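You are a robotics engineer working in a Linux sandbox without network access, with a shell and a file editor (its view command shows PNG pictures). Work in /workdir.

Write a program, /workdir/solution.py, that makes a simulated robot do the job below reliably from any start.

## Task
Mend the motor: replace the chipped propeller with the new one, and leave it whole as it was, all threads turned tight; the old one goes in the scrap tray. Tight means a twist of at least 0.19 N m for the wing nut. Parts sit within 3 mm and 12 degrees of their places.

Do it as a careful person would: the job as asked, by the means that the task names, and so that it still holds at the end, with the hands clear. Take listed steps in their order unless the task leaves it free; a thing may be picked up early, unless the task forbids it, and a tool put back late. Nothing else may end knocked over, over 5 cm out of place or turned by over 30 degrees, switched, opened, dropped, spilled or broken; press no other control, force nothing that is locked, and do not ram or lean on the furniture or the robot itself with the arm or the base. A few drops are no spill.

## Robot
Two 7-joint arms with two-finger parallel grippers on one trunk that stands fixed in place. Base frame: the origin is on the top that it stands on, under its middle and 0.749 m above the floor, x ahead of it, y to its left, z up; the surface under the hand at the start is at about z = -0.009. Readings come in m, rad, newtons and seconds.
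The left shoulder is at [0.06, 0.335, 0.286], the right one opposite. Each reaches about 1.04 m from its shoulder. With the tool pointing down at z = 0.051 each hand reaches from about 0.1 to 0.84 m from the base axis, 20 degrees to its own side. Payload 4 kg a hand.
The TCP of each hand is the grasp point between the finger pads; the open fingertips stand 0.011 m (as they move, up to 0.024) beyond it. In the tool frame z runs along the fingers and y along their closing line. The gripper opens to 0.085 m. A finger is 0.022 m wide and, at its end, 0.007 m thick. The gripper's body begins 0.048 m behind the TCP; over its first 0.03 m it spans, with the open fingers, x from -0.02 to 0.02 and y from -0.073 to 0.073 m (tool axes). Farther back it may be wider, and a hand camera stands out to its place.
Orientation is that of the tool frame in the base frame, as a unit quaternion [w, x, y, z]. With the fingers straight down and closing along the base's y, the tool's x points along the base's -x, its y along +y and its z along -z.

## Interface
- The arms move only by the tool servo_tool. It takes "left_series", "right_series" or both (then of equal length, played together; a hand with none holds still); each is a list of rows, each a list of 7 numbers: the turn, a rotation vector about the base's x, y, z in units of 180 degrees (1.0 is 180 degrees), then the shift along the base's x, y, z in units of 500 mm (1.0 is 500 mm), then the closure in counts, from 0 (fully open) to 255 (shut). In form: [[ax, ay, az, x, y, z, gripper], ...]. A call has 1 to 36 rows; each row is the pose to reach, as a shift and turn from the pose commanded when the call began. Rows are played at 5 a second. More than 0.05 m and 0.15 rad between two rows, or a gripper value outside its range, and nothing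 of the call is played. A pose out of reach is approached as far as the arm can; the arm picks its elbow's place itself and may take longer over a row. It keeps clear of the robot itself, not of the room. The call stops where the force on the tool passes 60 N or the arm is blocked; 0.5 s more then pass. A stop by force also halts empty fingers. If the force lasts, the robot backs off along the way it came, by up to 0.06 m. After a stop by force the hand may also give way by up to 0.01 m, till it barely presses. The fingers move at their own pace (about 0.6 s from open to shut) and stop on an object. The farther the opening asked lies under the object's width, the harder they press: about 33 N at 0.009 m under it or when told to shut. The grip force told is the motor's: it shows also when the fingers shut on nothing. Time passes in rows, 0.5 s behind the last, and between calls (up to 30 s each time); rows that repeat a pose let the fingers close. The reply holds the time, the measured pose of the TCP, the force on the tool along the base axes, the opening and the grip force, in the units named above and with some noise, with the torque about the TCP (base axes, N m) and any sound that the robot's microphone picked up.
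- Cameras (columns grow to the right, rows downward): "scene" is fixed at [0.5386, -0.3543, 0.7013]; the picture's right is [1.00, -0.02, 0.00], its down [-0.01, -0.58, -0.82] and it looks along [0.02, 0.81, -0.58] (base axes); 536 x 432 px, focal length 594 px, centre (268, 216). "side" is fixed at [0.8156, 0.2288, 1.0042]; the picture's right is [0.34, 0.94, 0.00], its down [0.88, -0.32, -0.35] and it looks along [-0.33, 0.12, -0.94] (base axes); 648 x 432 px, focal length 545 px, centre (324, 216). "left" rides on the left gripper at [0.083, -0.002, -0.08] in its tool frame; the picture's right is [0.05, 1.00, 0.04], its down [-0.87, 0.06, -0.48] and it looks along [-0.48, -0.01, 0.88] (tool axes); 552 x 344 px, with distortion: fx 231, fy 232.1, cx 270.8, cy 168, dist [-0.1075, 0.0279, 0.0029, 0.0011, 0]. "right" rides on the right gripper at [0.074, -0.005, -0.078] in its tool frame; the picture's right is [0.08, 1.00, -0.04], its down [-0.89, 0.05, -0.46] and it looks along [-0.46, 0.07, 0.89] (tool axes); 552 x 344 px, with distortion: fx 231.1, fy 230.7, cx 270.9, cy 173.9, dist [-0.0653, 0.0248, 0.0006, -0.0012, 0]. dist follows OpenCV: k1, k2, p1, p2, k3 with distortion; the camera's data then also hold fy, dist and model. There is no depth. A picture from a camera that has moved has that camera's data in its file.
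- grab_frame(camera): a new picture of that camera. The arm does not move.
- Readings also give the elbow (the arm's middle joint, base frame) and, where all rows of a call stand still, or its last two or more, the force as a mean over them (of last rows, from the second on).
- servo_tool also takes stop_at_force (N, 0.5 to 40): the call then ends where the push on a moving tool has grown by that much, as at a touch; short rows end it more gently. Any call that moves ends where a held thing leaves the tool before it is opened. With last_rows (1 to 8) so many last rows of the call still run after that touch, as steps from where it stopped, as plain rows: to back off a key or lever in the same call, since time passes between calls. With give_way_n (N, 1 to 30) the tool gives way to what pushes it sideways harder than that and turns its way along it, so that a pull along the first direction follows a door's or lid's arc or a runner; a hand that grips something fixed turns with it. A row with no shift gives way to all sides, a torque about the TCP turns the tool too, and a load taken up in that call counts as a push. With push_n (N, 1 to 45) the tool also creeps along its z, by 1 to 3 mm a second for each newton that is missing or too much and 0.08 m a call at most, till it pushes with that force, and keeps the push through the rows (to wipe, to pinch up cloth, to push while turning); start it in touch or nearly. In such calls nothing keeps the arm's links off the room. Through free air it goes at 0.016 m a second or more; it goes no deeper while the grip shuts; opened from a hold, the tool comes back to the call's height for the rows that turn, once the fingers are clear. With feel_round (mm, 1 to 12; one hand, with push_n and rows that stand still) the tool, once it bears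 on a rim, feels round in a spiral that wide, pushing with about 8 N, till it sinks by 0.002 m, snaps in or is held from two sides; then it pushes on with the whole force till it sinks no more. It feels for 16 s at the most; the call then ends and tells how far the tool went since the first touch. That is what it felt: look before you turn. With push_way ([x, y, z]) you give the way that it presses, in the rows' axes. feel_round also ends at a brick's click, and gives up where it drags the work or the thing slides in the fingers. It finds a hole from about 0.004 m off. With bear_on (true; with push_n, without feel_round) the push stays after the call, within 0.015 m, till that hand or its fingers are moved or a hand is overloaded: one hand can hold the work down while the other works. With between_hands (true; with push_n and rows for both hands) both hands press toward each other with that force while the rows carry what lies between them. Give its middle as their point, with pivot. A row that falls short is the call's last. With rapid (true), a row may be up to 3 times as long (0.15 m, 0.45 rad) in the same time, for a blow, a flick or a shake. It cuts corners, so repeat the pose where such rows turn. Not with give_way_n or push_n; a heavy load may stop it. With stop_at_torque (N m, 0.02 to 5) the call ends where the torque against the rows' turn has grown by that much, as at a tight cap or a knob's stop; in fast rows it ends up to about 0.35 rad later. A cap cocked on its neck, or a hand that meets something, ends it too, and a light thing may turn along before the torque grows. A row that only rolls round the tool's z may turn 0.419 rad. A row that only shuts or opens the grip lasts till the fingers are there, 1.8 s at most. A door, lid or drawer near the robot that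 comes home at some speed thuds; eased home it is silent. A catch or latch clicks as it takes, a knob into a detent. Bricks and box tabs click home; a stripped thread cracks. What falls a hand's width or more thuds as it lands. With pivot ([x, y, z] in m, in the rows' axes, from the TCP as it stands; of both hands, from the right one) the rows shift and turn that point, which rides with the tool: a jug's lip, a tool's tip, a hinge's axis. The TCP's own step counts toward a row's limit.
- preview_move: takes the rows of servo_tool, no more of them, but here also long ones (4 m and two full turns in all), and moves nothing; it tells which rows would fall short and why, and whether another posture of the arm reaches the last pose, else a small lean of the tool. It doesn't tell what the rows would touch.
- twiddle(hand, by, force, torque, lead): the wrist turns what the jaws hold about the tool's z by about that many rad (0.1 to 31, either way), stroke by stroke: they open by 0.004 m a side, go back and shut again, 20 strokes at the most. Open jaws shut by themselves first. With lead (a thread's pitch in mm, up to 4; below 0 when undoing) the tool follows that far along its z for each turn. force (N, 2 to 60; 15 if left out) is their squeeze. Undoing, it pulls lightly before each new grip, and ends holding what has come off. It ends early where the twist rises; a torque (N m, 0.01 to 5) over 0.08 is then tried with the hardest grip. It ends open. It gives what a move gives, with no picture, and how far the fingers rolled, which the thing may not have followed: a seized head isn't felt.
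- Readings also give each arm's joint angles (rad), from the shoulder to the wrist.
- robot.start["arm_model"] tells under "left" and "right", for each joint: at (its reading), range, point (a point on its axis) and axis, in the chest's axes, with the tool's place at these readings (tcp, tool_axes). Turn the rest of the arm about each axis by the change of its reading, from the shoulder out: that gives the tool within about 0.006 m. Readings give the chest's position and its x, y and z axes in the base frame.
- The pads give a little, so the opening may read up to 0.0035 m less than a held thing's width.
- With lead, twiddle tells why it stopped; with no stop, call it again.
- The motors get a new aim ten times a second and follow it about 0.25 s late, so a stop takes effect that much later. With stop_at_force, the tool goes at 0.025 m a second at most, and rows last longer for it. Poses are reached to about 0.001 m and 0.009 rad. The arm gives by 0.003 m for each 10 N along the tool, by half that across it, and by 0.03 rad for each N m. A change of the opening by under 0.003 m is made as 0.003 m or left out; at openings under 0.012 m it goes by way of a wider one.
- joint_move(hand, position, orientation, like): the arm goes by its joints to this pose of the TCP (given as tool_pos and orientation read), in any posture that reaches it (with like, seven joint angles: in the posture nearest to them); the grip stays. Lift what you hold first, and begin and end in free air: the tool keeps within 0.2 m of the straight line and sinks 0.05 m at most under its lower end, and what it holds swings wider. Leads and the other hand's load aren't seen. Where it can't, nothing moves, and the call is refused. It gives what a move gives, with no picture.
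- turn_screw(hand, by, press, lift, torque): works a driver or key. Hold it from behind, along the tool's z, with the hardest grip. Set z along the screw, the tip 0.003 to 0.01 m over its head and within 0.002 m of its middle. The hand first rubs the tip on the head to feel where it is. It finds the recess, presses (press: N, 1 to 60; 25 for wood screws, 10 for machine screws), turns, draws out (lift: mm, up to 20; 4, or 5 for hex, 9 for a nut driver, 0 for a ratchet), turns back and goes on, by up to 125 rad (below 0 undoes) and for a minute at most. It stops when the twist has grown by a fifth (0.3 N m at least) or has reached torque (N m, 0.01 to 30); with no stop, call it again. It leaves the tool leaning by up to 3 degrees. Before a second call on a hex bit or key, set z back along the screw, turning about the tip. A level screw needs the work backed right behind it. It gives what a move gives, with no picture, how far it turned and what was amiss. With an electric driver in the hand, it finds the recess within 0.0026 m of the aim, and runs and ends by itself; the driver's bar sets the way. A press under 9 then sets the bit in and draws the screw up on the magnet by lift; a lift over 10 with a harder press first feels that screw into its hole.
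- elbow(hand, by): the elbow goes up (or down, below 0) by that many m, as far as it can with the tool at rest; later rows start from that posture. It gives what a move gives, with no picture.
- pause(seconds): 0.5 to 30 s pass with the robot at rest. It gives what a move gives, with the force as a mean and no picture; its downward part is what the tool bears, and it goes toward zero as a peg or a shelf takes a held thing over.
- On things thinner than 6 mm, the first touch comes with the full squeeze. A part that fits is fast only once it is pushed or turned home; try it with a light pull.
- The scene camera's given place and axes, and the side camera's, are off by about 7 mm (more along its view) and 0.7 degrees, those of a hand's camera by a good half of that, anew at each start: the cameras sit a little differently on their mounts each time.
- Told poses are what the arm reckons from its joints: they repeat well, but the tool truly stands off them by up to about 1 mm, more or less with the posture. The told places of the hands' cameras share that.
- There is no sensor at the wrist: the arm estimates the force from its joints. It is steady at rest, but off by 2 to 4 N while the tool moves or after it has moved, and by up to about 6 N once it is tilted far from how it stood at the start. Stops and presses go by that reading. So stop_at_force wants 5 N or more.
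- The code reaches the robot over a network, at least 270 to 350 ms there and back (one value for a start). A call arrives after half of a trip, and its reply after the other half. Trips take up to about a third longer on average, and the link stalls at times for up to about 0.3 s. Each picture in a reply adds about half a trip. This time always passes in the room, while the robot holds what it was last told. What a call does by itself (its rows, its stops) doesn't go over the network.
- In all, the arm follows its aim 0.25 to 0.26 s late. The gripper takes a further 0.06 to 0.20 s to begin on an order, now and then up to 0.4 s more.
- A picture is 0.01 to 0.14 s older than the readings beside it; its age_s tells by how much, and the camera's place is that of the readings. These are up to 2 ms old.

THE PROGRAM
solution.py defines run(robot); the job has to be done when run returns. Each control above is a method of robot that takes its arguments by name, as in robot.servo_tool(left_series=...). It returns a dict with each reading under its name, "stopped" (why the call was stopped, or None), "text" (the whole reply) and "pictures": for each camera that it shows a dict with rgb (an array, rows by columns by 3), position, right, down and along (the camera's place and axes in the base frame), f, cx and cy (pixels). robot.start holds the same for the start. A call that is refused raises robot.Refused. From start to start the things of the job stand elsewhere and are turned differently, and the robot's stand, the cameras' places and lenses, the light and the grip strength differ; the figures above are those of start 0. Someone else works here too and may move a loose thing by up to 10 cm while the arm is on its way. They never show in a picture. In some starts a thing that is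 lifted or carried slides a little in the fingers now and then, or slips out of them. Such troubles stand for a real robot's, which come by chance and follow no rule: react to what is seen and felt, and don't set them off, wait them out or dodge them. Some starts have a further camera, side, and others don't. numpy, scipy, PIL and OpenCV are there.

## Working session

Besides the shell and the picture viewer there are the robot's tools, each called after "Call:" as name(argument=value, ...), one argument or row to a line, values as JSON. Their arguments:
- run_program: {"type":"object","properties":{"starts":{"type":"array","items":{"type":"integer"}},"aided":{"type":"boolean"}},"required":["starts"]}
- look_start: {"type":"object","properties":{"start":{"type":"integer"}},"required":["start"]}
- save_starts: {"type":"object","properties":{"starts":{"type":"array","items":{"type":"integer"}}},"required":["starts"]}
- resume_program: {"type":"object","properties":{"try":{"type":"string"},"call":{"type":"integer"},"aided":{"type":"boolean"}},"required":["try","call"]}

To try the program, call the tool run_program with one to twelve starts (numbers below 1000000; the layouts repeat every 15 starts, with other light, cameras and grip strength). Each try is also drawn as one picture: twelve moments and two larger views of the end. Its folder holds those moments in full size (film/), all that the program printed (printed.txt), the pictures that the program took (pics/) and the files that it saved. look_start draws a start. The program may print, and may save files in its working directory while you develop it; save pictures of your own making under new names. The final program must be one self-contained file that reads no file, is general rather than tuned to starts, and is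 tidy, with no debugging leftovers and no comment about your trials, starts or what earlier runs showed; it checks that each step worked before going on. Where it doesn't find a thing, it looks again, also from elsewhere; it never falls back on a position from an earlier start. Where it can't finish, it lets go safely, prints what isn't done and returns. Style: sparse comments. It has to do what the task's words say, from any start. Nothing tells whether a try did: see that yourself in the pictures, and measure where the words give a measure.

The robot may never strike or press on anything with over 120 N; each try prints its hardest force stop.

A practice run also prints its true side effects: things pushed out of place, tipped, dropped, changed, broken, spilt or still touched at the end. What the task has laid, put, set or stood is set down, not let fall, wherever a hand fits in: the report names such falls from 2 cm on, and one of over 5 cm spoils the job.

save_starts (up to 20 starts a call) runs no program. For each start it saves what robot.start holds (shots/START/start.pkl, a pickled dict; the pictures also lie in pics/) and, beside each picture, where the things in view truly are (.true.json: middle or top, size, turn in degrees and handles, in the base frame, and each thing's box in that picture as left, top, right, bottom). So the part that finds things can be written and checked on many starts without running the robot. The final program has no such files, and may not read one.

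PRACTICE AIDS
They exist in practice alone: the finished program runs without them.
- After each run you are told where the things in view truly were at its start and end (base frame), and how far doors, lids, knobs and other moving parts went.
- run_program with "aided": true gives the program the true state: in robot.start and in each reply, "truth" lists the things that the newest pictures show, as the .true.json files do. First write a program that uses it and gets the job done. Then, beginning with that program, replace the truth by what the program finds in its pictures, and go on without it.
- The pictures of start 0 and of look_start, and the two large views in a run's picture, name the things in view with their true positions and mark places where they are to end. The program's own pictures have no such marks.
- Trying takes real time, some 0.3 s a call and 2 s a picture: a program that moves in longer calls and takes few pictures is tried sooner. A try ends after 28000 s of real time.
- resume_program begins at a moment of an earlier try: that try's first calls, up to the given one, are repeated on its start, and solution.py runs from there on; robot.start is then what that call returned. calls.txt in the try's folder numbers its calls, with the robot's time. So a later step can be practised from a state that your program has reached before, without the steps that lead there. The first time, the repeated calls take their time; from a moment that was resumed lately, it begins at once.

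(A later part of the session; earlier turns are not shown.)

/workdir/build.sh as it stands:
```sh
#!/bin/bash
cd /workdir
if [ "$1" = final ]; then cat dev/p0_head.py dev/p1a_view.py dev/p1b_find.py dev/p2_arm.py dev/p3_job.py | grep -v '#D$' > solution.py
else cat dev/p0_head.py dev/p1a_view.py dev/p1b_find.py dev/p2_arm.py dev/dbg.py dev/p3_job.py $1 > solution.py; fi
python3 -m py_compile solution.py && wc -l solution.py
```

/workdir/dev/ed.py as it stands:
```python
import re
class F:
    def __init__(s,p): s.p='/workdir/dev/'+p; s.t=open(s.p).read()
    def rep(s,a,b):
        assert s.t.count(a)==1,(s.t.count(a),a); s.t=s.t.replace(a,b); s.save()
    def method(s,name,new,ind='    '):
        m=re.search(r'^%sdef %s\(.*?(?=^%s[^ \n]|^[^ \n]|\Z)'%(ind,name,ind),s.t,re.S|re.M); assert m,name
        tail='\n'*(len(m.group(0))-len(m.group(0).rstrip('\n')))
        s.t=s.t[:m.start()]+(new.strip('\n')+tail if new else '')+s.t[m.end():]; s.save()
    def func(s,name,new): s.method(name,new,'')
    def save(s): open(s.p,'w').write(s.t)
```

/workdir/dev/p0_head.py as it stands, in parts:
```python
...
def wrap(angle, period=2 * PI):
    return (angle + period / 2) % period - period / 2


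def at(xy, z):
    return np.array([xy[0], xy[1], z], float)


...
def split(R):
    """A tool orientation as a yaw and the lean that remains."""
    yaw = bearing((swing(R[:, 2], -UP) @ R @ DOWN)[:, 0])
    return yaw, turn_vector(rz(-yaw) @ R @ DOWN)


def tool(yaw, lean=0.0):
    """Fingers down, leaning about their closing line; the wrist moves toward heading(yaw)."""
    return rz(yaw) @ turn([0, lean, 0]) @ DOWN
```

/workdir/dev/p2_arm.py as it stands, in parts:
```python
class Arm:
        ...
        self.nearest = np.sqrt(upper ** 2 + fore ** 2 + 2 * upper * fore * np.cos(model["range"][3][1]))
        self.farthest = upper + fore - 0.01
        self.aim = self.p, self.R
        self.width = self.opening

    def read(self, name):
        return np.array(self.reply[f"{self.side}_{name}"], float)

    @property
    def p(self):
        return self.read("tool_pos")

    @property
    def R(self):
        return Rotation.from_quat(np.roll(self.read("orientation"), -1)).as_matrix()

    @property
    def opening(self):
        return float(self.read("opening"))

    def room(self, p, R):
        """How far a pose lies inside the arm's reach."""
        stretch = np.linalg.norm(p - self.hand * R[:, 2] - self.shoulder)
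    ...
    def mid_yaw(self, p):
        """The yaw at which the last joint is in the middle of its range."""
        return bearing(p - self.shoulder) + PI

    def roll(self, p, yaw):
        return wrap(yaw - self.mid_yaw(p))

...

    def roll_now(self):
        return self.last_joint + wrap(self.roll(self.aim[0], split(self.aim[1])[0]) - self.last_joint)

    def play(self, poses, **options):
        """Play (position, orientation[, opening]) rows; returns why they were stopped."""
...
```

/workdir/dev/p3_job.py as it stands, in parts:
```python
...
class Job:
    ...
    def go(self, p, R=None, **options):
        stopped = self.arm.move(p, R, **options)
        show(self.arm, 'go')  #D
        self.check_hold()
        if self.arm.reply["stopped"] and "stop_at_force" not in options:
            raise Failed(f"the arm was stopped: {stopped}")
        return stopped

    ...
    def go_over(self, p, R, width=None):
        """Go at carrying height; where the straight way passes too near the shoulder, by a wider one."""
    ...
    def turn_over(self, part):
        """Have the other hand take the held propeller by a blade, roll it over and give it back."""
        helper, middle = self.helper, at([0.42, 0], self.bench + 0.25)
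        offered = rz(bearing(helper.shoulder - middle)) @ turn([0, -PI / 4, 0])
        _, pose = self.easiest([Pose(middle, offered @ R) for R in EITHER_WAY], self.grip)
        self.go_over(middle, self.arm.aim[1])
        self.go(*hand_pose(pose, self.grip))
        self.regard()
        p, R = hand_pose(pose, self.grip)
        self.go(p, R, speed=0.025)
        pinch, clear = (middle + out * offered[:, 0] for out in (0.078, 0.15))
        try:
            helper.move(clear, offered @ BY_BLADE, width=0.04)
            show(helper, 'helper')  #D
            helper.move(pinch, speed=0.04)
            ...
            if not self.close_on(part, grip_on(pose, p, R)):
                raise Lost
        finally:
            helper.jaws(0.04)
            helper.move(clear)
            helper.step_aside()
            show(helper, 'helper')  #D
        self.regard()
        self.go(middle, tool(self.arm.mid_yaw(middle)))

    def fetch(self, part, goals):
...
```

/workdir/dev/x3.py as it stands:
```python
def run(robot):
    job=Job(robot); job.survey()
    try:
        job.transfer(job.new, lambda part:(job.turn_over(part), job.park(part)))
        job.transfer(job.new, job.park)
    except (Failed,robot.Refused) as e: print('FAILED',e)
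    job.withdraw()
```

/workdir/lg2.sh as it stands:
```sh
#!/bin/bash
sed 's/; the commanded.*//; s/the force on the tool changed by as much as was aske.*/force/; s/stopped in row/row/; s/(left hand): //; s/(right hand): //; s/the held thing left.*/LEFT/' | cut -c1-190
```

```bash
cd /workdir/dev; cat > _e.py <<'E'
from ed import F
f=F('p3_job.py')
f.rep("""at([0.42, 0], self.bench + 0.25)
        offered""","""at([0.42, 0], self.bench + 0.38)
        above = at(self.arm.p, middle[2])
        offered""")
f.rep("""        self.go_over(middle, self.arm.aim[1])
""","""        self.go(above)
""")
f.rep("""        self.go(middle, tool(self.arm.mid_yaw(middle)))
""","""        self.go(above, tool(self.arm.mid_yaw(above)))
""")
f=F('p2_arm.py')
f.rep('''    @property
    def last_joint(self):
        return self.read("joint angles")[6] * (-1 if self.side == "left" else 1)

    def roll_now(self):
        return self.last_joint + wrap(self.roll(self.aim[0], split(self.aim[1])[0]) - self.last_joint)
''','''    def roll_now(self):
        last_joint = self.read("joint angles")[6] * (-1 if self.side == "left" else 1)
        return last_joint + wrap(self.roll(self.aim[0], split(self.aim[1])[0]) - last_joint)
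''')
E
python3 _e.py; cd ..; grep -h -A1 "^regard" runs/021_start{3,5,8}/log.txt | cut -c1-170; for s in 3 5 8 11; do cat runs/021_start$s/printed.txt; done; grep -n "last_joint" dev/p*.py dev/dbg.py; ./build.sh dev/x3.py
```

```text
regard new propeller #11 [0.4208 0.0005 0.2439] yaw 42.6 tilt 44.8 score 0.70 ERR [ 0.8  1.5 -0.1] yaw -0.4 tilt 45
   shift [-0.8  0.   0.2] turn [-0. -0.  0.] 
--
regard new propeller #13 [ 0.42   -0.0001  0.244 ] yaw 41.5 tilt 133.2 score 0.57 ERR [1.  0.9 1. ] yaw -0.5 tilt 133
   shift [-0.5 -0.4  0.9] turn [-0.4  1.6  0.6] TIPPED
--
regard new propeller #15 [0.5009 0.1701 0.0466] yaw 149.8 tilt 179.8 score 0.57 ERR [0.9 1.1 0.6] yaw -0.2 tilt 180
   shift [ 0.8  0.2 -0.2] turn [-0.  -0.  -0.1] 
--
regard new propeller #20 [ 0.4202 -0.0003  0.2443] yaw 42.6 tilt 134.8 score 0.57 ERR [1.2 0.7 0.3] yaw -0.4 tilt 135
   shift [-0.5 -0.2 -0. ] turn [-0.1 -0.   0.1] 
--
regard new propeller #22 [0.4205 0.0015 0.2452] yaw 42.2 tilt 44.0 score 0.74 ERR [0.5 1.5 0.2] yaw 0.2 tilt 44
   shift [-1.6 -0.3 -1. ] turn [ 0.2 -1.1  0.3] TIPPED
--
regard new propeller #24 [0.5011 0.1699 0.0466] yaw 149.9 tilt 0.1 score 0.61 ERR [0.1 0.9 0.6] yaw -0.1 tilt 0
   shift [1.  0.3 0.3] turn [-0. -0.  0.] 
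--
regard new propeller #11 [ 0.4194 -0.0005  0.2467] yaw -137.4 tilt 45.3 score 0.70 ERR [ 0.4 -0.5  0.7] yaw -0.4 tilt 45
   shift [ 1.3 -0.3 -0.5] turn [-0.  0.  0.] 
--
regard new propeller #13 [ 0.4201 -0.0006  0.2449] yaw -137.4 tilt 132.9 score 0.60 ERR [ 0.1  0.4 -0.1] yaw 0.6 tilt 133
   shift [-1.1 -0.2  0.3] turn [ 1.3  1.8 -0.2] TIPPED
--
regard new propeller #15 [0.3618 0.076  0.0482] yaw -30.1 tilt 179.8 score 0.60 ERR [-0.2 -0.   0.2] yaw -0.1 tilt 180
   shift [ 0.1  0.2 -1. ] turn [ 0.  -0.   0.2] 
--
regard new propeller #25 [0.4206 0.0004 0.2447] yaw -137.4 tilt 135.1 score 0.56 ERR [-0.4  0.4  0.7] yaw 0.6 tilt 135
   shift [ 0.5 -0.6  0. ] turn [-0.  0. -0.] 
--
regard new propeller #27 [0.4204 0.0008 0.2458] yaw -137.2 tilt 43.0 score 0.69 ERR [-0.6 -0.2 -0.2] yaw -0.2 tilt 44
   shift [-0.   0.4 -0.4] turn [ 0.   2.2 -0.3] TIPPED
--
regard new propeller #29 [0.3621 0.0768 0.0482] yaw 149.9 tilt 0.1 score 0.64 ERR [0.1 0.8 0.2] yaw -0.1 tilt 1
   shift [-0.6 -0.2 -0.9] turn [ 0.  -0.   0.2] 
--
regard new propeller #11 [0.4202 0.0002 0.2416] yaw -137.3 tilt 45.1 score 0.70 ERR [-0.8  0.2  0.6] yaw -0.3 tilt 45
   shift [-0.1  0.3  0.3] turn [ 0.  -0.  -0.1] 
--
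regard new propeller #13 [ 0.4188 -0.0015  0.2412] yaw -139.0 tilt 132.9 score 0.61 ERR [-0.2  0.5  1.2] yaw -0.0 tilt 133
   shift [ 1.2 -0.4  2.2] turn [2.  1.7 0.9] TIPPED
--
regard new propeller #15 [0.3875 0.0753 0.0439] yaw -30.2 tilt 179.6 score 0.59 ERR [-0.5  0.3  0.9] yaw -0.2 tilt 180
   shift [-0.4 -0.1 -0.2] turn [ 0.  -0.   0.2] 
--
regard new propeller #20 [0.4198 0.     0.2431] yaw 42.7 tilt 135.0 score 0.56 ERR [0.8 1.  1.1] yaw -0.3 tilt 135
   shift [-0.2  0.   0.3] turn [-0.3  0.1 -0.3] 
--
regard new propeller #22 [0.4194 0.0006 0.243 ] yaw 42.4 tilt 43.3 score 0.70 ERR [-0.6  0.6  1. ] yaw -0.6 tilt 44
   shift [-0.7  0.1 -0.1] turn [0.3 1.7 0. ] TIPPED
--
regard new propeller #24 [0.3877 0.0753 0.0447] yaw -30.2 tilt 0.1 score 0.71 ERR [-0.3  0.3  0.7] yaw -0.2 tilt 0
   shift [ 0.3 -0.2 -0.5] turn [0.  0.  0.1] 
dev/p2_arm.py:50:        last_joint = self.read("joint angles")[6] * (-1 if self.side == "left" else 1)
dev/p2_arm.py:51:        return last_joint + wrap(self.roll(self.aim[0], split(self.aim[1])[0]) - last_joint)
1319 solution.py
```

Call:
run_program(
  starts=[11,3,5,7],
  aided=true,
)

```text
start 11: the program ran to its end; ended at 210 s after 93 calls; force stops 0; side effects: none; picture: runs/022_start11/film.png
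truly, at the start (base frame, m): new propeller middle [0.158, -0.123, 0.015], turned 176.0 degrees; zinc anode washer middle [0.23, -0.372, 0.107], turned -84.0 degrees; wing nut middle [0.23, -0.372, 0.122], turned -84.0 degrees; chipped propeller middle [0.23, -0.372, 0.085], turned -84.0 degrees; scrap tray top [0.275, -0.565, 0.002], turned -93.0 degrees; leaflet middle [0.516, -0.246, 0.131], turned -80.0 degrees; scrap tray middle [0.275, -0.565, 0.009], turned -93.0 degrees; yellow plug middle [0.367, 0.099, 0.006], turned -104.0 degrees
truly, at the end (base frame, m): new propeller middle [0.289, -0.003, 0.015], turned -150.0 degrees; zinc anode washer middle [0.23, -0.372, 0.107], turned -84.0 degrees; wing nut middle [0.23, -0.372, 0.122], turned -84.0 degrees; chipped propeller middle [0.23, -0.372, 0.085], turned -84.0 degrees; scrap tray top [0.275, -0.565, 0.002], turned -93.0 degrees; yellow plug middle [0.367, 0.099, 0.006], turned -104.0 degrees; leaflet middle [0.516, -0.246, 0.131], turned -80.0 degrees

start 3: the program ran to its end; ended at 244 s after 111 calls; force stops 0; side effects: none; picture: runs/022_start3/film.png
truly, at the start (base frame, m): new propeller middle [0.281, 0.29, 0.011], turned -41.0 degrees; zinc anode washer middle [0.5, 0.37, 0.103], turned 44.0 degrees; wing nut middle [0.5, 0.37, 0.118], turned 44.0 degrees; chipped propeller middle [0.5, 0.37, 0.081], turned 44.0 degrees; scrap tray top [0.621, 0.512, -0.002], turned 33.0 degrees; leaflet middle [0.36, 0.656, 0.127], turned 31.0 degrees; scrap tray middle [0.621, 0.512, 0.005], turned 33.0 degrees
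truly, at the end (base frame, m): new propeller middle [0.5, 0.169, 0.011], turned -30.0 degrees; zinc anode washer middle [0.5, 0.37, 0.103], turned 44.0 degrees; wing nut middle [0.5, 0.37, 0.118], turned 44.0 degrees; chipped propeller middle [0.5, 0.37, 0.081], turned 44.0 degrees; scrap tray top [0.621, 0.512, -0.002], turned 33.0 degrees

start 5: the program ran to its end; ended at 222 s after 96 calls; force stops 0; side effects: none; picture: runs/022_start5/film.png
truly, at the start (base frame, m): new propeller middle [0.423, 0.225, 0.012], turned -171.0 degrees; zinc anode washer middle [0.467, 0.446, 0.104], turned 52.0 degrees; wing nut middle [0.467, 0.446, 0.119], turned 52.0 degrees; chipped propeller middle [0.467, 0.446, 0.082], turned 52.0 degrees; scrap tray top [0.595, 0.594, -0.001], turned 60.0 degrees; leaflet middle [0.231, 0.627, 0.128], turned 38.0 degrees; scrap tray middle [0.595, 0.594, 0.006], turned 60.0 degrees
truly, at the end (base frame, m): new propeller middle [0.362, 0.075, 0.012], turned 150.0 degrees; zinc anode washer middle [0.467, 0.446, 0.104], turned 52.0 degrees; wing nut middle [0.467, 0.446, 0.119], turned 52.0 degrees; chipped propeller middle [0.467, 0.446, 0.082], turned 52.0 degrees; scrap tray top [0.595, 0.594, -0.001], turned 60.0 degrees; yellow plug middle [0.063, 0.2, 0.003], turned 36.0 degrees

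start 7: the program ran to its end; ended at 204 s after 93 calls; force stops 0; side effects: none; picture: runs/022_start7/film.png
truly, at the start (base frame, m): new propeller middle [0.492, 0.188, 0.012], turned -152.0 degrees; zinc anode washer middle [0.468, 0.384, 0.104], turned 47.0 degrees; wing nut middle [0.468, 0.384, 0.119], turned 47.0 degrees; chipped propeller middle [0.468, 0.384, 0.082], turned 47.0 degrees; scrap tray top [0.585, 0.554, -0.001], turned 60.0 degrees; leaflet middle [0.315, 0.633, 0.128], turned 57.0 degrees; scrap tray middle [0.585, 0.554, 0.006], turned 60.0 degrees; yellow plug middle [0.071, 0.143, 0.003], turned 106.0 degrees
truly, at the end (base frame, m): new propeller middle [0.287, 0.164, 0.012], turned 150.0 degrees; zinc anode washer middle [0.468, 0.384, 0.104], turned 47.0 degrees; wing nut middle [0.468, 0.384, 0.119], turned 47.0 degrees; chipped propeller middle [0.468, 0.384, 0.082], turned 47.0 degrees; scrap tray top [0.585, 0.554, -0.001], turned 60.0 degrees; yellow plug middle [0.071, 0.143, 0.003], turned 106.0 degrees
```

```bash
cd /workdir; ./build.sh; cat summ.py
```

```text
1312 solution.py
import json,glob,pickle,sys
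import numpy as np
for s in range(20):
    d=pickle.load(open(f'shots/{s}/start.pkl','rb'))
    th={}
    for f in glob.glob(f'shots/{s}/pics/*.true.json'):
        for t in json.load(open(f))['things']: th[t['name']]=t
    print('==',s,list(d['pictures']),'L',d['left_tool_pos'],d['left_orientation'],'R',d['right_tool_pos'],d['right_orientation'], 'scene',d['pictures']['scene']['position'])
    for n,t in th.items():
        print('   ',n,t.get('centre',t.get('top')),t['size'],t['yaw'],t.get('tilt'),t.get('foot_top_z'))
```

Call:
run_program(
  starts=[100,101,102,103,104,105,106,107,108,109,110,111],
  aided=true,
)

```text
start 100: the program ran to its end; ended at 542 s after 277 calls; force stops 0; side effects: none; picture: runs/023_start100/film.png
truly, at the start (base frame, m): new propeller middle [0.252, 0.343, 0.007], turned -7.0 degrees; zinc anode washer middle [0.484, 0.414, 0.099], turned 49.0 degrees; wing nut middle [0.484, 0.414, 0.114], turned 49.0 degrees; chipped propeller middle [0.484, 0.414, 0.077], turned 49.0 degrees; scrap tray top [0.604, 0.547, -0.006], turned 43.0 degrees; leaflet middle [0.36, 0.69, 0.123], turned 52.0 degrees; scrap tray middle [0.604, 0.547, 0.001], turned 43.0 degrees
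truly, at the end (base frame, m): new propeller middle [0.484, 0.413, 0.077], turned 49.0 degrees; zinc anode washer middle [0.484, 0.414, 0.099], turned 48.0 degrees; wing nut middle [0.484, 0.414, 0.114], turned -123.0 degrees; chipped propeller middle [0.603, 0.546, 0.011], turned -47.0 degrees; scrap tray top [0.604, 0.547, -0.006], turned 43.0 degrees; scrap tray middle [0.604, 0.547, 0.001], turned 43.0 degrees; leaflet middle [0.36, 0.69, 0.123], turned 52.0 degrees
The propeller is replaced and the wing nut is tight.

start 101: the program ran to its end; ended at 603 s after 257 calls; force stops 0; side effects: none; picture: runs/023_start101/film.png
truly, at the start (base frame, m): new propeller middle [0.158, -0.123, 0.015], turned 176.0 degrees; zinc anode washer middle [0.23, -0.372, 0.107], turned -84.0 degrees; wing nut middle [0.23, -0.372, 0.122], turned -84.0 degrees; chipped propeller middle [0.23, -0.372, 0.085], turned -84.0 degrees; scrap tray top [0.275, -0.565, 0.002], turned -93.0 degrees; leaflet middle [0.516, -0.246, 0.131], turned -80.0 degrees; yellow plug middle [0.367, 0.099, 0.006], turned -104.0 degrees; scrap tray middle [0.275, -0.565, 0.009], turned -93.0 degrees
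truly, at the end (base frame, m): new propeller middle [0.23, -0.372, 0.085], turned 96.0 degrees; zinc anode washer middle [0.231, -0.372, 0.107], turned -113.0 degrees; wing nut middle [0.23, -0.372, 0.122], turned 33.0 degrees; chipped propeller middle [0.279, -0.565, 0.019], turned -3.0 degrees; scrap tray top [0.275, -0.565, 0.002], turned -93.0 degrees; scrap tray middle [0.275, -0.565, 0.009], turned -93.0 degrees; leaflet middle [0.516, -0.246, 0.131], turned -80.0 degrees
The propeller is replaced and the wing nut is tight.

start 102: the program ran to its end; ended at 503 s after 248 calls; force stops 0; side effects: none; picture: runs/023_start102/film.png
truly, at the start (base frame, m): new propeller middle [0.289, 0.248, 0.011], turned -62.0 degrees; zinc anode washer middle [0.429, 0.416, 0.103], turned 51.0 degrees; wing nut middle [0.429, 0.416, 0.12], turned -42.0 degrees; chipped propeller middle [0.429, 0.416, 0.081], turned 51.0 degrees; scrap tray top [0.548, 0.584, -0.003], turned 38.0 degrees; scrap tray middle [0.548, 0.584, 0.005], turned 38.0 degrees; leaflet middle [0.175, 0.644, 0.127], turned 49.0 degrees
truly, at the end (base frame, m): new propeller middle [0.429, 0.416, 0.081], turned 51.0 degrees; zinc anode washer middle [0.429, 0.417, 0.103], turned 46.0 degrees; wing nut middle [0.429, 0.416, 0.118], turned -120.0 degrees; chipped propeller middle [0.548, 0.582, 0.015], turned -52.0 degrees; scrap tray top [0.548, 0.584, -0.003], turned 38.0 degrees; scrap tray middle [0.548, 0.584, 0.005], turned 38.0 degrees; leaflet middle [0.175, 0.644, 0.127], turned 49.0 degrees
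The propeller is replaced and the wing nut is tight.

start 103: the program ran to its end; ended at 546 s after 267 calls; force stops 0; side effects: none; picture: runs/023_start103/film.png
truly, at the start (base frame, m): new propeller middle [0.35, 0.271, 0.008], turned -32.0 degrees; zinc anode washer middle [0.512, 0.374, 0.1], turned 45.0 degrees; wing nut middle [0.512, 0.374, 0.115], turned 45.0 degrees; chipped propeller middle [0.512, 0.374, 0.078], turned 45.0 degrees; scrap tray top [0.64, 0.497, -0.005], turned 52.0 degrees; leaflet middle [0.309, 0.563, 0.124], turned 50.0 degrees; scrap tray middle [0.64, 0.497, 0.002], turned 52.0 degrees
truly, at the end (base frame, m): new propeller middle [0.513, 0.374, 0.078], turned 45.0 degrees; zinc anode washer middle [0.512, 0.375, 0.1], turned 37.0 degrees; wing nut middle [0.512, 0.374, 0.115], turned -129.0 degrees; chipped propeller middle [0.638, 0.497, 0.012], turned 142.0 degrees; scrap tray top [0.64, 0.497, -0.005], turned 52.0 degrees; scrap tray middle [0.64, 0.497, 0.002], turned 52.0 degrees; leaflet middle [0.309, 0.563, 0.124], turned 50.0 degrees
The propeller is replaced and the wing nut is tight.

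start 104: the program ran to its end; ended at 682 s after 320 calls; force stops 0; side effects: none; picture: runs/023_start104/film.png
truly, at the start (base frame, m): new propeller middle [0.305, 0.239, 0.01], turned 150.0 degrees; zinc anode washer middle [0.523, 0.398, 0.101], turned 44.0 degrees; wing nut middle [0.523, 0.398, 0.117], turned 44.0 degrees; chipped propeller middle [0.523, 0.398, 0.08], turned 44.0 degrees; scrap tray top [0.664, 0.549, -0.004], turned 52.0 degrees; leaflet middle [0.288, 0.587, 0.125], turned 35.0 degrees
truly, at the end (base frame, m): new propeller middle [0.524, 0.398, 0.08], turned -135.0 degrees; zinc anode washer middle [0.524, 0.398, 0.101], turned 46.0 degrees; wing nut middle [0.523, 0.398, 0.117], turned -125.0 degrees; chipped propeller middle [0.665, 0.55, 0.014], turned -37.0 degrees; scrap tray top [0.664, 0.549, -0.004], turned 52.0 degrees; scrap tray middle [0.664, 0.549, 0.004], turned 52.0 degrees; leaflet middle [0.288, 0.587, 0.125], turned 35.0 degrees
The propeller is replaced and the wing nut is tight.

start 105: the program ran to its end; ended at 561 s after 267 calls; force stops 0; side effects: none; picture: runs/023_start105/film.png
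truly, at the start (base frame, m): new propeller middle [0.381, 0.322, 0.008], turned -70.0 degrees; zinc anode washer middle [0.505, 0.412, 0.099], turned 46.0 degrees; wing nut middle [0.505, 0.412, 0.114], turned 46.0 degrees; chipped propeller middle [0.505, 0.412, 0.078], turned 46.0 degrees; scrap tray top [0.649, 0.559, -0.006], turned 54.0 degrees; leaflet middle [0.399, 0.677, 0.123], turned 47.0 degrees
truly, at the end (base frame, m): new propeller middle [0.504, 0.411, 0.078], turned 46.0 degrees; zinc anode washer middle [0.504, 0.412, 0.099], turned 25.0 degrees; wing nut middle [0.505, 0.412, 0.114], turned -124.0 degrees; chipped propeller middle [0.65, 0.559, 0.012], turned -36.0 degrees; scrap tray top [0.649, 0.559, -0.006], turned 54.0 degrees; scrap tray middle [0.649, 0.559, 0.002], turned 54.0 degrees; leaflet middle [0.399, 0.677, 0.123], turned 47.0 degrees
The propeller is replaced and the wing nut is tight.

start 106: the program ran to its end; ended at 537 s after 266 calls; force stops 0; side effects: none; picture: runs/023_start106/film.png
truly, at the start (base frame, m): new propeller middle [0.288, 0.158, 0.009], turned -179.0 degrees; zinc anode washer middle [0.444, 0.307, 0.1], turned 44.0 degrees; wing nut middle [0.444, 0.307, 0.117], turned -48.0 degrees; chipped propeller middle [0.444, 0.307, 0.079], turned 44.0 degrees; scrap tray top [0.601, 0.43, -0.005], turned 26.0 degrees; leaflet middle [0.257, 0.589, 0.124], turned 49.0 degrees; scrap tray middle [0.601, 0.43, 0.003], turned 26.0 degrees
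truly, at the end (base frame, m): new propeller middle [0.444, 0.307, 0.079], turned -136.0 degrees; zinc anode washer middle [0.445, 0.307, 0.1], turned 49.0 degrees; wing nut middle [0.444, 0.307, 0.116], turned -137.0 degrees; chipped propeller middle [0.599, 0.431, 0.013], turned -64.0 degrees; scrap tray top [0.601, 0.43, -0.005], turned 26.0 degrees; scrap tray middle [0.601, 0.43, 0.003], turned 26.0 degrees; leaflet middle [0.257, 0.589, 0.124], turned 49.0 degrees
The propeller is replaced and the wing nut is tight.

start 107: the program ran to its end; ended at 512 s after 253 calls; force stops 0; side effects: none; picture: runs/023_start107/film.png
truly, at the start (base frame, m): new propeller middle [0.257, 0.358, 0.008], turned 137.0 degrees; zinc anode washer middle [0.467, 0.462, 0.1], turned 50.0 degrees; wing nut middle [0.467, 0.462, 0.118], turned -19.0 degrees; chipped propeller middle [0.467, 0.462, 0.078], turned 50.0 degrees; scrap tray top [0.575, 0.6, -0.005], turned 31.0 degrees; leaflet middle [0.225, 0.701, 0.124], turned 56.0 degrees
truly, at the end (base frame, m): new propeller middle [0.466, 0.462, 0.078], turned 50.0 degrees; zinc anode washer middle [0.467, 0.461, 0.1], turned 44.0 degrees; wing nut middle [0.467, 0.462, 0.115], turned -111.0 degrees; chipped propeller middle [0.575, 0.599, 0.012], turned 121.0 degrees; scrap tray top [0.575, 0.6, -0.005], turned 31.0 degrees; scrap tray middle [0.575, 0.6, 0.002], turned 31.0 degrees; leaflet middle [0.225, 0.701, 0.124], turned 56.0 degrees
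The propeller is replaced and the wing nut is tight.

start 108: the program ran to its end; ended at 573 s after 260 calls; force stops 0; side effects: none; picture: runs/023_start108/film.png
truly, at the start (base frame, m): new propeller middle [0.281, 0.29, 0.011], turned -41.0 degrees; zinc anode washer middle [0.5, 0.37, 0.103], turned 44.0 degrees; wing nut middle [0.5, 0.37, 0.118], turned 44.0 degrees; chipped propeller middle [0.5, 0.37, 0.081], turned 44.0 degrees; scrap tray top [0.621, 0.512, -0.002], turned 33.0 degrees
truly, at the end (base frame, m): new propeller middle [0.5, 0.37, 0.081], turned 45.0 degrees; zinc anode washer middle [0.5, 0.37, 0.103], turned 29.0 degrees; wing nut middle [0.5, 0.37, 0.118], turned -129.0 degrees; chipped propeller middle [0.621, 0.511, 0.015], turned -57.0 degrees; scrap tray top [0.622, 0.512, -0.002], turned 33.0 degrees; scrap tray middle [0.622, 0.512, 0.005], turned 33.0 degrees; leaflet middle [0.36, 0.656, 0.127], turned 31.0 degrees
The propeller is replaced and the wing nut is tight.

start 109: the program ran to its end; ended at 538 s after 260 calls; force stops 0; side effects: none; picture: runs/023_start109/film.png
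truly, at the start (base frame, m): new propeller middle [0.478, 0.155, 0.01], turned -42.0 degrees; zinc anode washer middle [0.531, 0.378, 0.101], turned 43.0 degrees; wing nut middle [0.531, 0.378, 0.117], turned -139.0 degrees; chipped propeller middle [0.531, 0.378, 0.08], turned 43.0 degrees; scrap tray top [0.667, 0.496, -0.004], turned 50.0 degrees; leaflet middle [0.368, 0.677, 0.126], turned 45.0 degrees; yellow plug middle [0.111, 0.157, 0.001], turned 62.0 degrees; scrap tray middle [0.667, 0.496, 0.004], turned 50.0 degrees
truly, at the end (base frame, m): new propeller middle [0.532, 0.378, 0.08], turned 43.0 degrees; zinc anode washer middle [0.531, 0.378, 0.101], turned 15.0 degrees; wing nut middle [0.531, 0.378, 0.117], turned -128.0 degrees; chipped propeller middle [0.667, 0.495, 0.014], turned -40.0 degrees; scrap tray top [0.667, 0.496, -0.004], turned 50.0 degrees; scrap tray middle [0.667, 0.496, 0.004], turned 50.0 degrees; leaflet middle [0.368, 0.677, 0.126], turned 45.0 degrees
The propeller is replaced and the wing nut is tight.

start 110: the program ran to its end; ended at 552 s after 256 calls; force stops 0; side effects: none; picture: runs/023_start110/film.png
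truly, at the start (base frame, m): new propeller middle [0.423, 0.225, 0.012], turned -171.0 degrees; zinc anode washer middle [0.467, 0.446, 0.104], turned 52.0 degrees; wing nut middle [0.467, 0.446, 0.119], turned 52.0 degrees; chipped propeller middle [0.467, 0.446, 0.082], turned 52.0 degrees; scrap tray top [0.595, 0.593, -0.001], turned 60.0 degrees; leaflet middle [0.231, 0.627, 0.128], turned 38.0 degrees
truly, at the end (base frame, m): new propeller middle [0.468, 0.445, 0.082], turned -128.0 degrees; zinc anode washer middle [0.468, 0.445, 0.104], turned 56.0 degrees; wing nut middle [0.467, 0.446, 0.119], turned -114.0 degrees; chipped propeller middle [0.596, 0.591, 0.016], turned -30.0 degrees; scrap tray top [0.595, 0.593, -0.001], turned 60.0 degrees; scrap tray middle [0.595, 0.593, 0.006], turned 60.0 degrees; leaflet middle [0.231, 0.627, 0.128], turned 38.0 degrees
The propeller is replaced and the wing nut is tight.

start 111: the program ran to its end; ended at 141 s after 71 calls; force stops 0; side effects: none; picture: runs/023_start111/film.png
truly, at the start (base frame, m): new propeller middle [0.244, -0.323, 0.016], turned 113.0 degrees; zinc anode washer middle [0.209, -0.601, 0.108], turned -88.0 degrees; wing nut middle [0.209, -0.601, 0.126], turned -119.0 degrees; chipped propeller middle [0.209, -0.601, 0.086], turned -88.0 degrees; scrap tray top [0.214, -0.81, 0.002], turned -96.0 degrees; leaflet middle [0.487, -0.519, 0.132], turned -95.0 degrees; yellow plug middle [0.396, -0.124, 0.007], turned -134.0 degrees
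truly, at the end (base frame, m): new propeller middle [0.244, -0.323, 0.016], turned 113.0 degrees; zinc anode washer middle [0.209, -0.601, 0.108], turned -88.0 degrees; wing nut middle [0.209, -0.601, 0.126], turned -119.0 degrees; chipped propeller middle [0.209, -0.601, 0.086], turned -88.0 degrees; scrap tray top [0.214, -0.81, 0.002], turned -96.0 degrees; leaflet middle [0.487, -0.519, 0.132], turned -95.0 degrees; scrap tray middle [0.214, -0.81, 0.01], turned -96.0 degrees
Stopped: the wing nut cannot be gripped. Not done: take off the wing nut, take off the washer, scrap the chipped propeller, fit the new propeller, fit the washer, screw the wing nut tight, check the scrap tray.
```

```bash
cd /workdir; cat runs/023_start111/log.txt | ./lg2.sh
```

```text
cal0 wing nut #7 [ 0.2081 -0.6012  0.1233] yaw 61.1 tilt 0.0 score 0.71 ERR [-0.9 -0.2 -2.7] yaw 0.1 tilt 0
   touch t=36.5 p [ 0.2244 -0.6077  0.2356] err [0. 0. 0.] yaw 179.0 roll 1.02 lean [2.4 0.3] F [0.5 0.6 0.1] Mz 0.06 open 0.0275  ['right hand out of reach, approached as far as the arm can
cal wing nut #7 [ 0.2087 -0.6007  0.2017] yaw 61.0 tilt 0.0 score 0.65 ERR [-0.3  0.3 75.7] yaw 0.0 tilt 0
cal chipped propeller #7 [ 0.2081 -0.6011  0.1623] yaw 92.0 tilt 0.0 score 0.44 ERR [-0.9 -0.1 76.3] yaw -0.0 tilt 0
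bench 0.07525932734136083 fix [-0.0018  0.0281 -0.0678  0.0013 -0.005  -0.0088] slant [0. 0. 0.]
part_in new propeller #7 [ 0.2437 -0.3186  0.0923] yaw 114.6 tilt 0.0 score 0.26 ERR [-0.3  4.4 76.3] yaw 1.6 tilt 0
part_in new propeller #10 [ 0.243  -0.3194  0.0923] yaw 114.4 tilt 0.0 score 0.25 ERR [-1.   3.6 76.3] yaw 1.4 tilt 0
part_in new propeller #13 [ 0.2436 -0.3203  0.0923] yaw 114.5 tilt 0.0 score 0.25 ERR [-0.4  2.7 76.3] yaw 1.5 tilt 0
part_in new propeller #16 [ 0.2368 -0.3241  0.0923] yaw 113.9 tilt 0.0 score 0.46 ERR [-7.2 -1.1 76.3] yaw 0.9 tilt 0
cal scrap tray #16 [ 0.2229 -0.8086  0.0863] yaw 83.9 tilt 0.0 score 0.40 ERR [ 8.9  1.4 84.3] yaw -0.1 tilt None
cal new propeller #16 [ 0.2368 -0.3241  0.0923] yaw 113.9 tilt 0.0 score 0.46 ERR [-7.2 -1.1 76.3] yaw 0.9 tilt 0
STATE park_wing nut t=92.5
== take wing nut
   go t=101.8 p [ 0.2089 -0.5998  0.2566] err [ 0.2  0.9 -0.7] yaw 150.7 roll 0.56 lean [0.1 0.4] F [ 1.3  2.4 -0.6] Mz -0.02 open 0.0619  
   go t=103.3 p [ 0.2089 -0.5987  0.2471] err [0. 0. 0.] yaw 150.7 roll 0.55 lean [0.1 0.4] F [ 0.1 -0.6  0. ] Mz 0.1 open 0.0619  ['right hand out of reach, approached as far as the arm can
   closed t=108.2 p [ 0.2115 -0.6012  0.2408] err [ 0.2 -0.3 -0.1] yaw 151.1 roll 0.56 lean [0.9 1.1] F [-0.7  0.2 -0.1] Mz -0.01 open 0.0  
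   go t=111.2 p [ 0.2115 -0.6016  0.2575] err [ 0.2 -0.7  0.2] yaw 151.1 roll 0.56 lean [0.9 1.2] F [ 1.7  0.5 -1.5] Mz -0.2 open 0.066  
nut wing nut #17 [ 0.209  -0.6006  0.1994] yaw -126.7 tilt 0.0 score 0.48 ERR [-0.   0.4 73.4] yaw -7.7 tilt 0
   height 3.0 seen 0.7
   go t=113.6 p [ 0.2094 -0.6015  0.2578] err [ 0.7 -0.8  0.5] yaw 143.6 roll 0.43 lean [ 0.  -0.1] F [1.3 1.7 0. ] Mz -0.09 open 0.0619  
   go t=114.7 p [ 0.21   -0.6019  0.2556] err [0. 0. 0.] yaw 143.6 roll 0.43 lean [0.2 0.4] F [ 0.7 -1.1  1.4] Mz -0.01 open 0.0619  ['right hand out of reach, approached as far as the arm c
   closed t=120.0 p [ 0.2122 -0.6018  0.2414] err [ 0.5 -1.   0. ] yaw 144.0 roll 0.43 lean [0.8 0.8] F [1.4 1.  0.2] Mz -0.08 open 0.0  
   go t=122.9 p [ 0.212  -0.6015  0.258 ] err [ 0.3 -0.7  0.7] yaw 144.0 roll 0.43 lean [0.8 0.8] F [ 1.8  0.6 -0.6] Mz -0.3 open 0.0656  
nut wing nut #18 [ 0.2088 -0.6007  0.1967] yaw -110.5 tilt 0.0 score 0.49 ERR [-0.2  0.3 70.7] yaw 8.5 tilt 0
   height 1.8 seen -2.0
   go t=129.1 p [ 0.209  -0.6013  0.2577] err [ 0.3 -0.6  0.4] yaw -20.4 roll -2.43 lean [-0.2  0.3] F [-0.5  1.6 -0.4] Mz -0.13 open 0.0615  
   go t=130.1 p [ 0.2095 -0.6021  0.2566] err [0. 0. 0.] yaw -20.4 roll -2.43 lean [-0.3  0.3] F [ 1.1  1.2 -0.7] Mz 0.07 open 0.0615  ['right hand out of reach, approached as far as the arm
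   closed t=135.5 p [ 0.2123 -0.6042  0.2456] err [0. 0. 0.] yaw -19.9 roll -2.43 lean [-1.1 -0.9] F [1.8 1.  0.7] Mz -0.06 open 0.0  
   go t=138.3 p [ 0.2126 -0.6038  0.2574] err [0.3 0.4 0.1] yaw -19.9 roll -2.43 lean [-1.1 -1. ] F [ 1.8  0.7 -1. ] Mz -0.19 open 0.066  
nut wing nut #19 [ 0.2089 -0.5999  0.1962] yaw -118.9 tilt 0.0 score 0.81 ERR [-0.1  1.1 70.2] yaw 0.1 tilt 0
   height -0.1 seen -2.6
```

View /workdir/runs/023_start111/film.png

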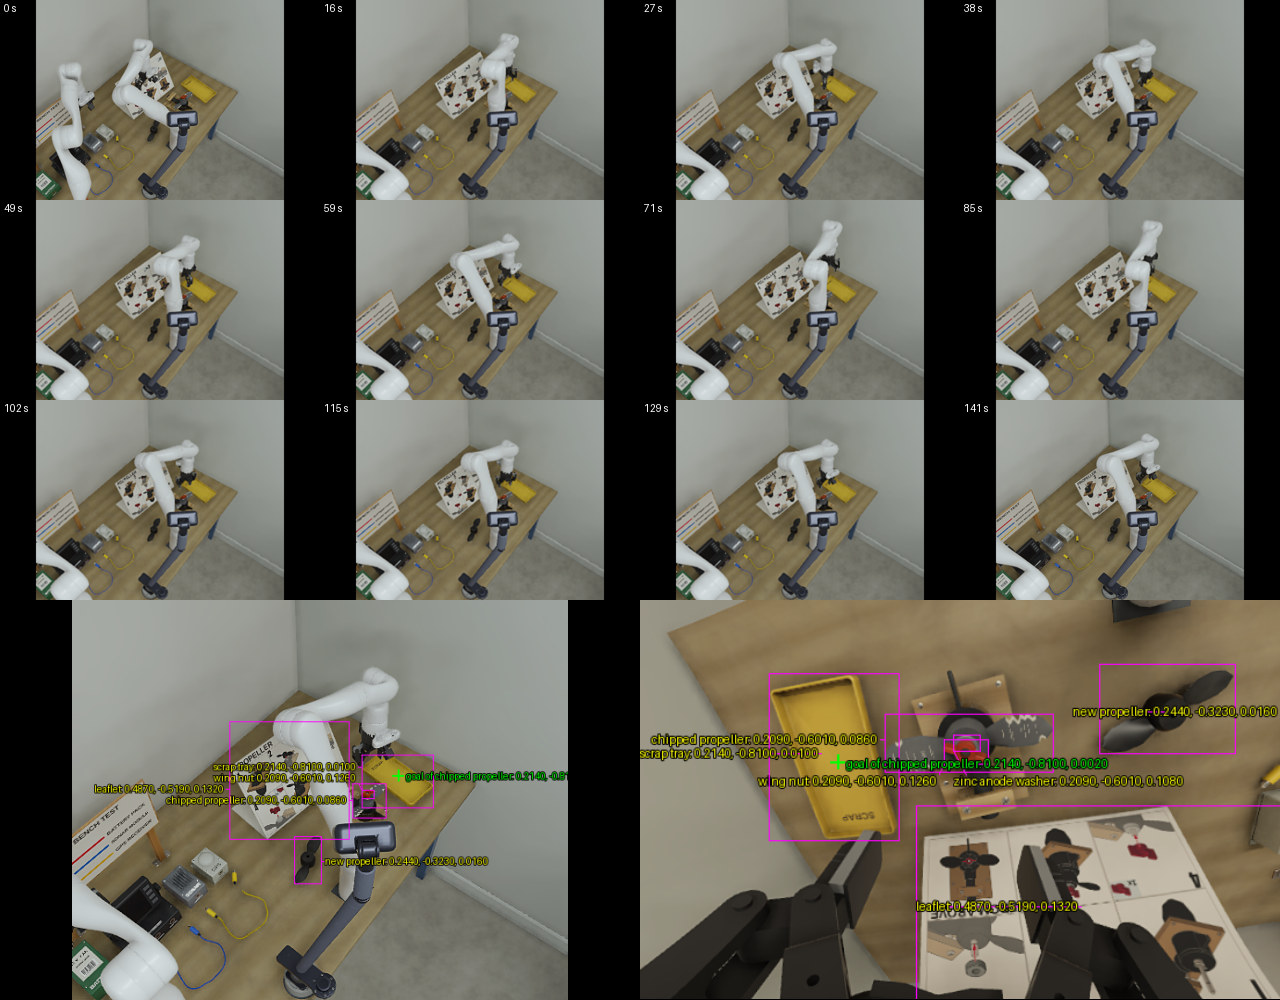

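```bash
cd /workdir; head -30 runs/023_start111/calls.txt | cut -c1-250; ls runs | grep -E "start(6|21|36|51|66|81)$"; cat dev/ik.py | head -60
```

```text
1 1.5 s servo_tool
2 7.6 s servo_tool
3 10.6 s servo_tool
4 10.9 s grab_frame
5 15.8 s servo_tool
6 16.1 s grab_frame
7 21.1 s servo_tool
8 21.4 s grab_frame
9 23.6 s servo_tool
10 23.9 s grab_frame
11 25.3 s servo_tool
12 25.6 s grab_frame
13 27.2 s servo_tool
14 27.7 s grab_frame
15 30.6 s servo_tool
16 31.0 s grab_frame
17 32.4 s servo_tool
18 32.7 s grab_frame
19 34.9 s servo_tool
20 36.5 s servo_tool
21 38.1 s servo_tool
22 43.7 s servo_tool
23 45.3 s servo_tool
24 48.6 s servo_tool
25 48.9 s grab_frame
26 53.7 s servo_tool
27 54.0 s grab_frame
28 59.0 s servo_tool
29 59.4 s grab_frame
30 64.4 s servo_tool
010_start6
016_start6
017_start21
import numpy as np, pickle, sys
from scipy.spatial.transform import Rotation as Rot
from scipy.optimize import least_squares
DOWN = np.diag([-1.0, 1.0, -1.0])
def fk(m,q,chest):
    R=np.eye(3); t=np.zeros(3)
    for i in range(7):
        Ri=Rot.from_rotvec(np.array(m['axis'][i])*(q[i]-m['at'][i])).as_matrix(); p=np.array(m['point'][i])
        t=t+R@(p-Ri@p); R=R@Ri
    return R@np.array(m['tcp'])+t+chest, R@np.array(m['tool_axes']).T
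if __name__=='__main__':
    d=pickle.load(open('shots/11/start.pkl','rb')); ch=np.array(d['chest position'])
    print(d['text'])
    rng=np.random.default_rng(0)
    for side in ['left','right']:
        m=d['arm_model'][side]; lo,hi=np.array(m['range']).T
        for name,P in [('nut',[0.23,-0.372,0.14]),('nutup',[0.23,-0.372,0.165]),('hub',[0.23,-0.372,0.098]),('tray',[0.275,-0.565,0.03]),('new',[0.158,-0.123,0.03])]:
            best=[]
            for k in range(12):
                q0=np.clip(np.array(m['at'])+rng.normal(0,0.8,7)*(k>0),lo+.01,hi-.01)
                def f(q):
                    p,R=fk(m,q,ch); return np.r_[(p-P)*100,(R[:,2]-[0,0,-1])]
                r=least_squares(f,q0,bounds=(lo,hi)); best.append((np.degrees(np.linalg.norm(r.fun)),r.x.round(2)))
            print(side,name,'first %.2f'%best[0][0],best[0][1],'best',min(best,key=lambda b:b[0]))
```

Call:
save_starts(
  starts=[111,126,141,101],
)

```text
shots/111: start.pkl, pics/000_scene.true.json, pics/000_right.true.json, pics/000_left.true.json, pics/000_side.true.json
shots/126: start.pkl, pics/000_scene.true.json, pics/000_right.true.json, pics/000_left.true.json, pics/000_side.true.json
shots/141: start.pkl, pics/000_scene.true.json, pics/000_right.true.json, pics/000_left.true.json, pics/000_side.true.json
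shots/101: start.pkl, pics/000_scene.true.json, pics/000_right.true.json, pics/000_left.true.json, pics/000_side.true.json
```

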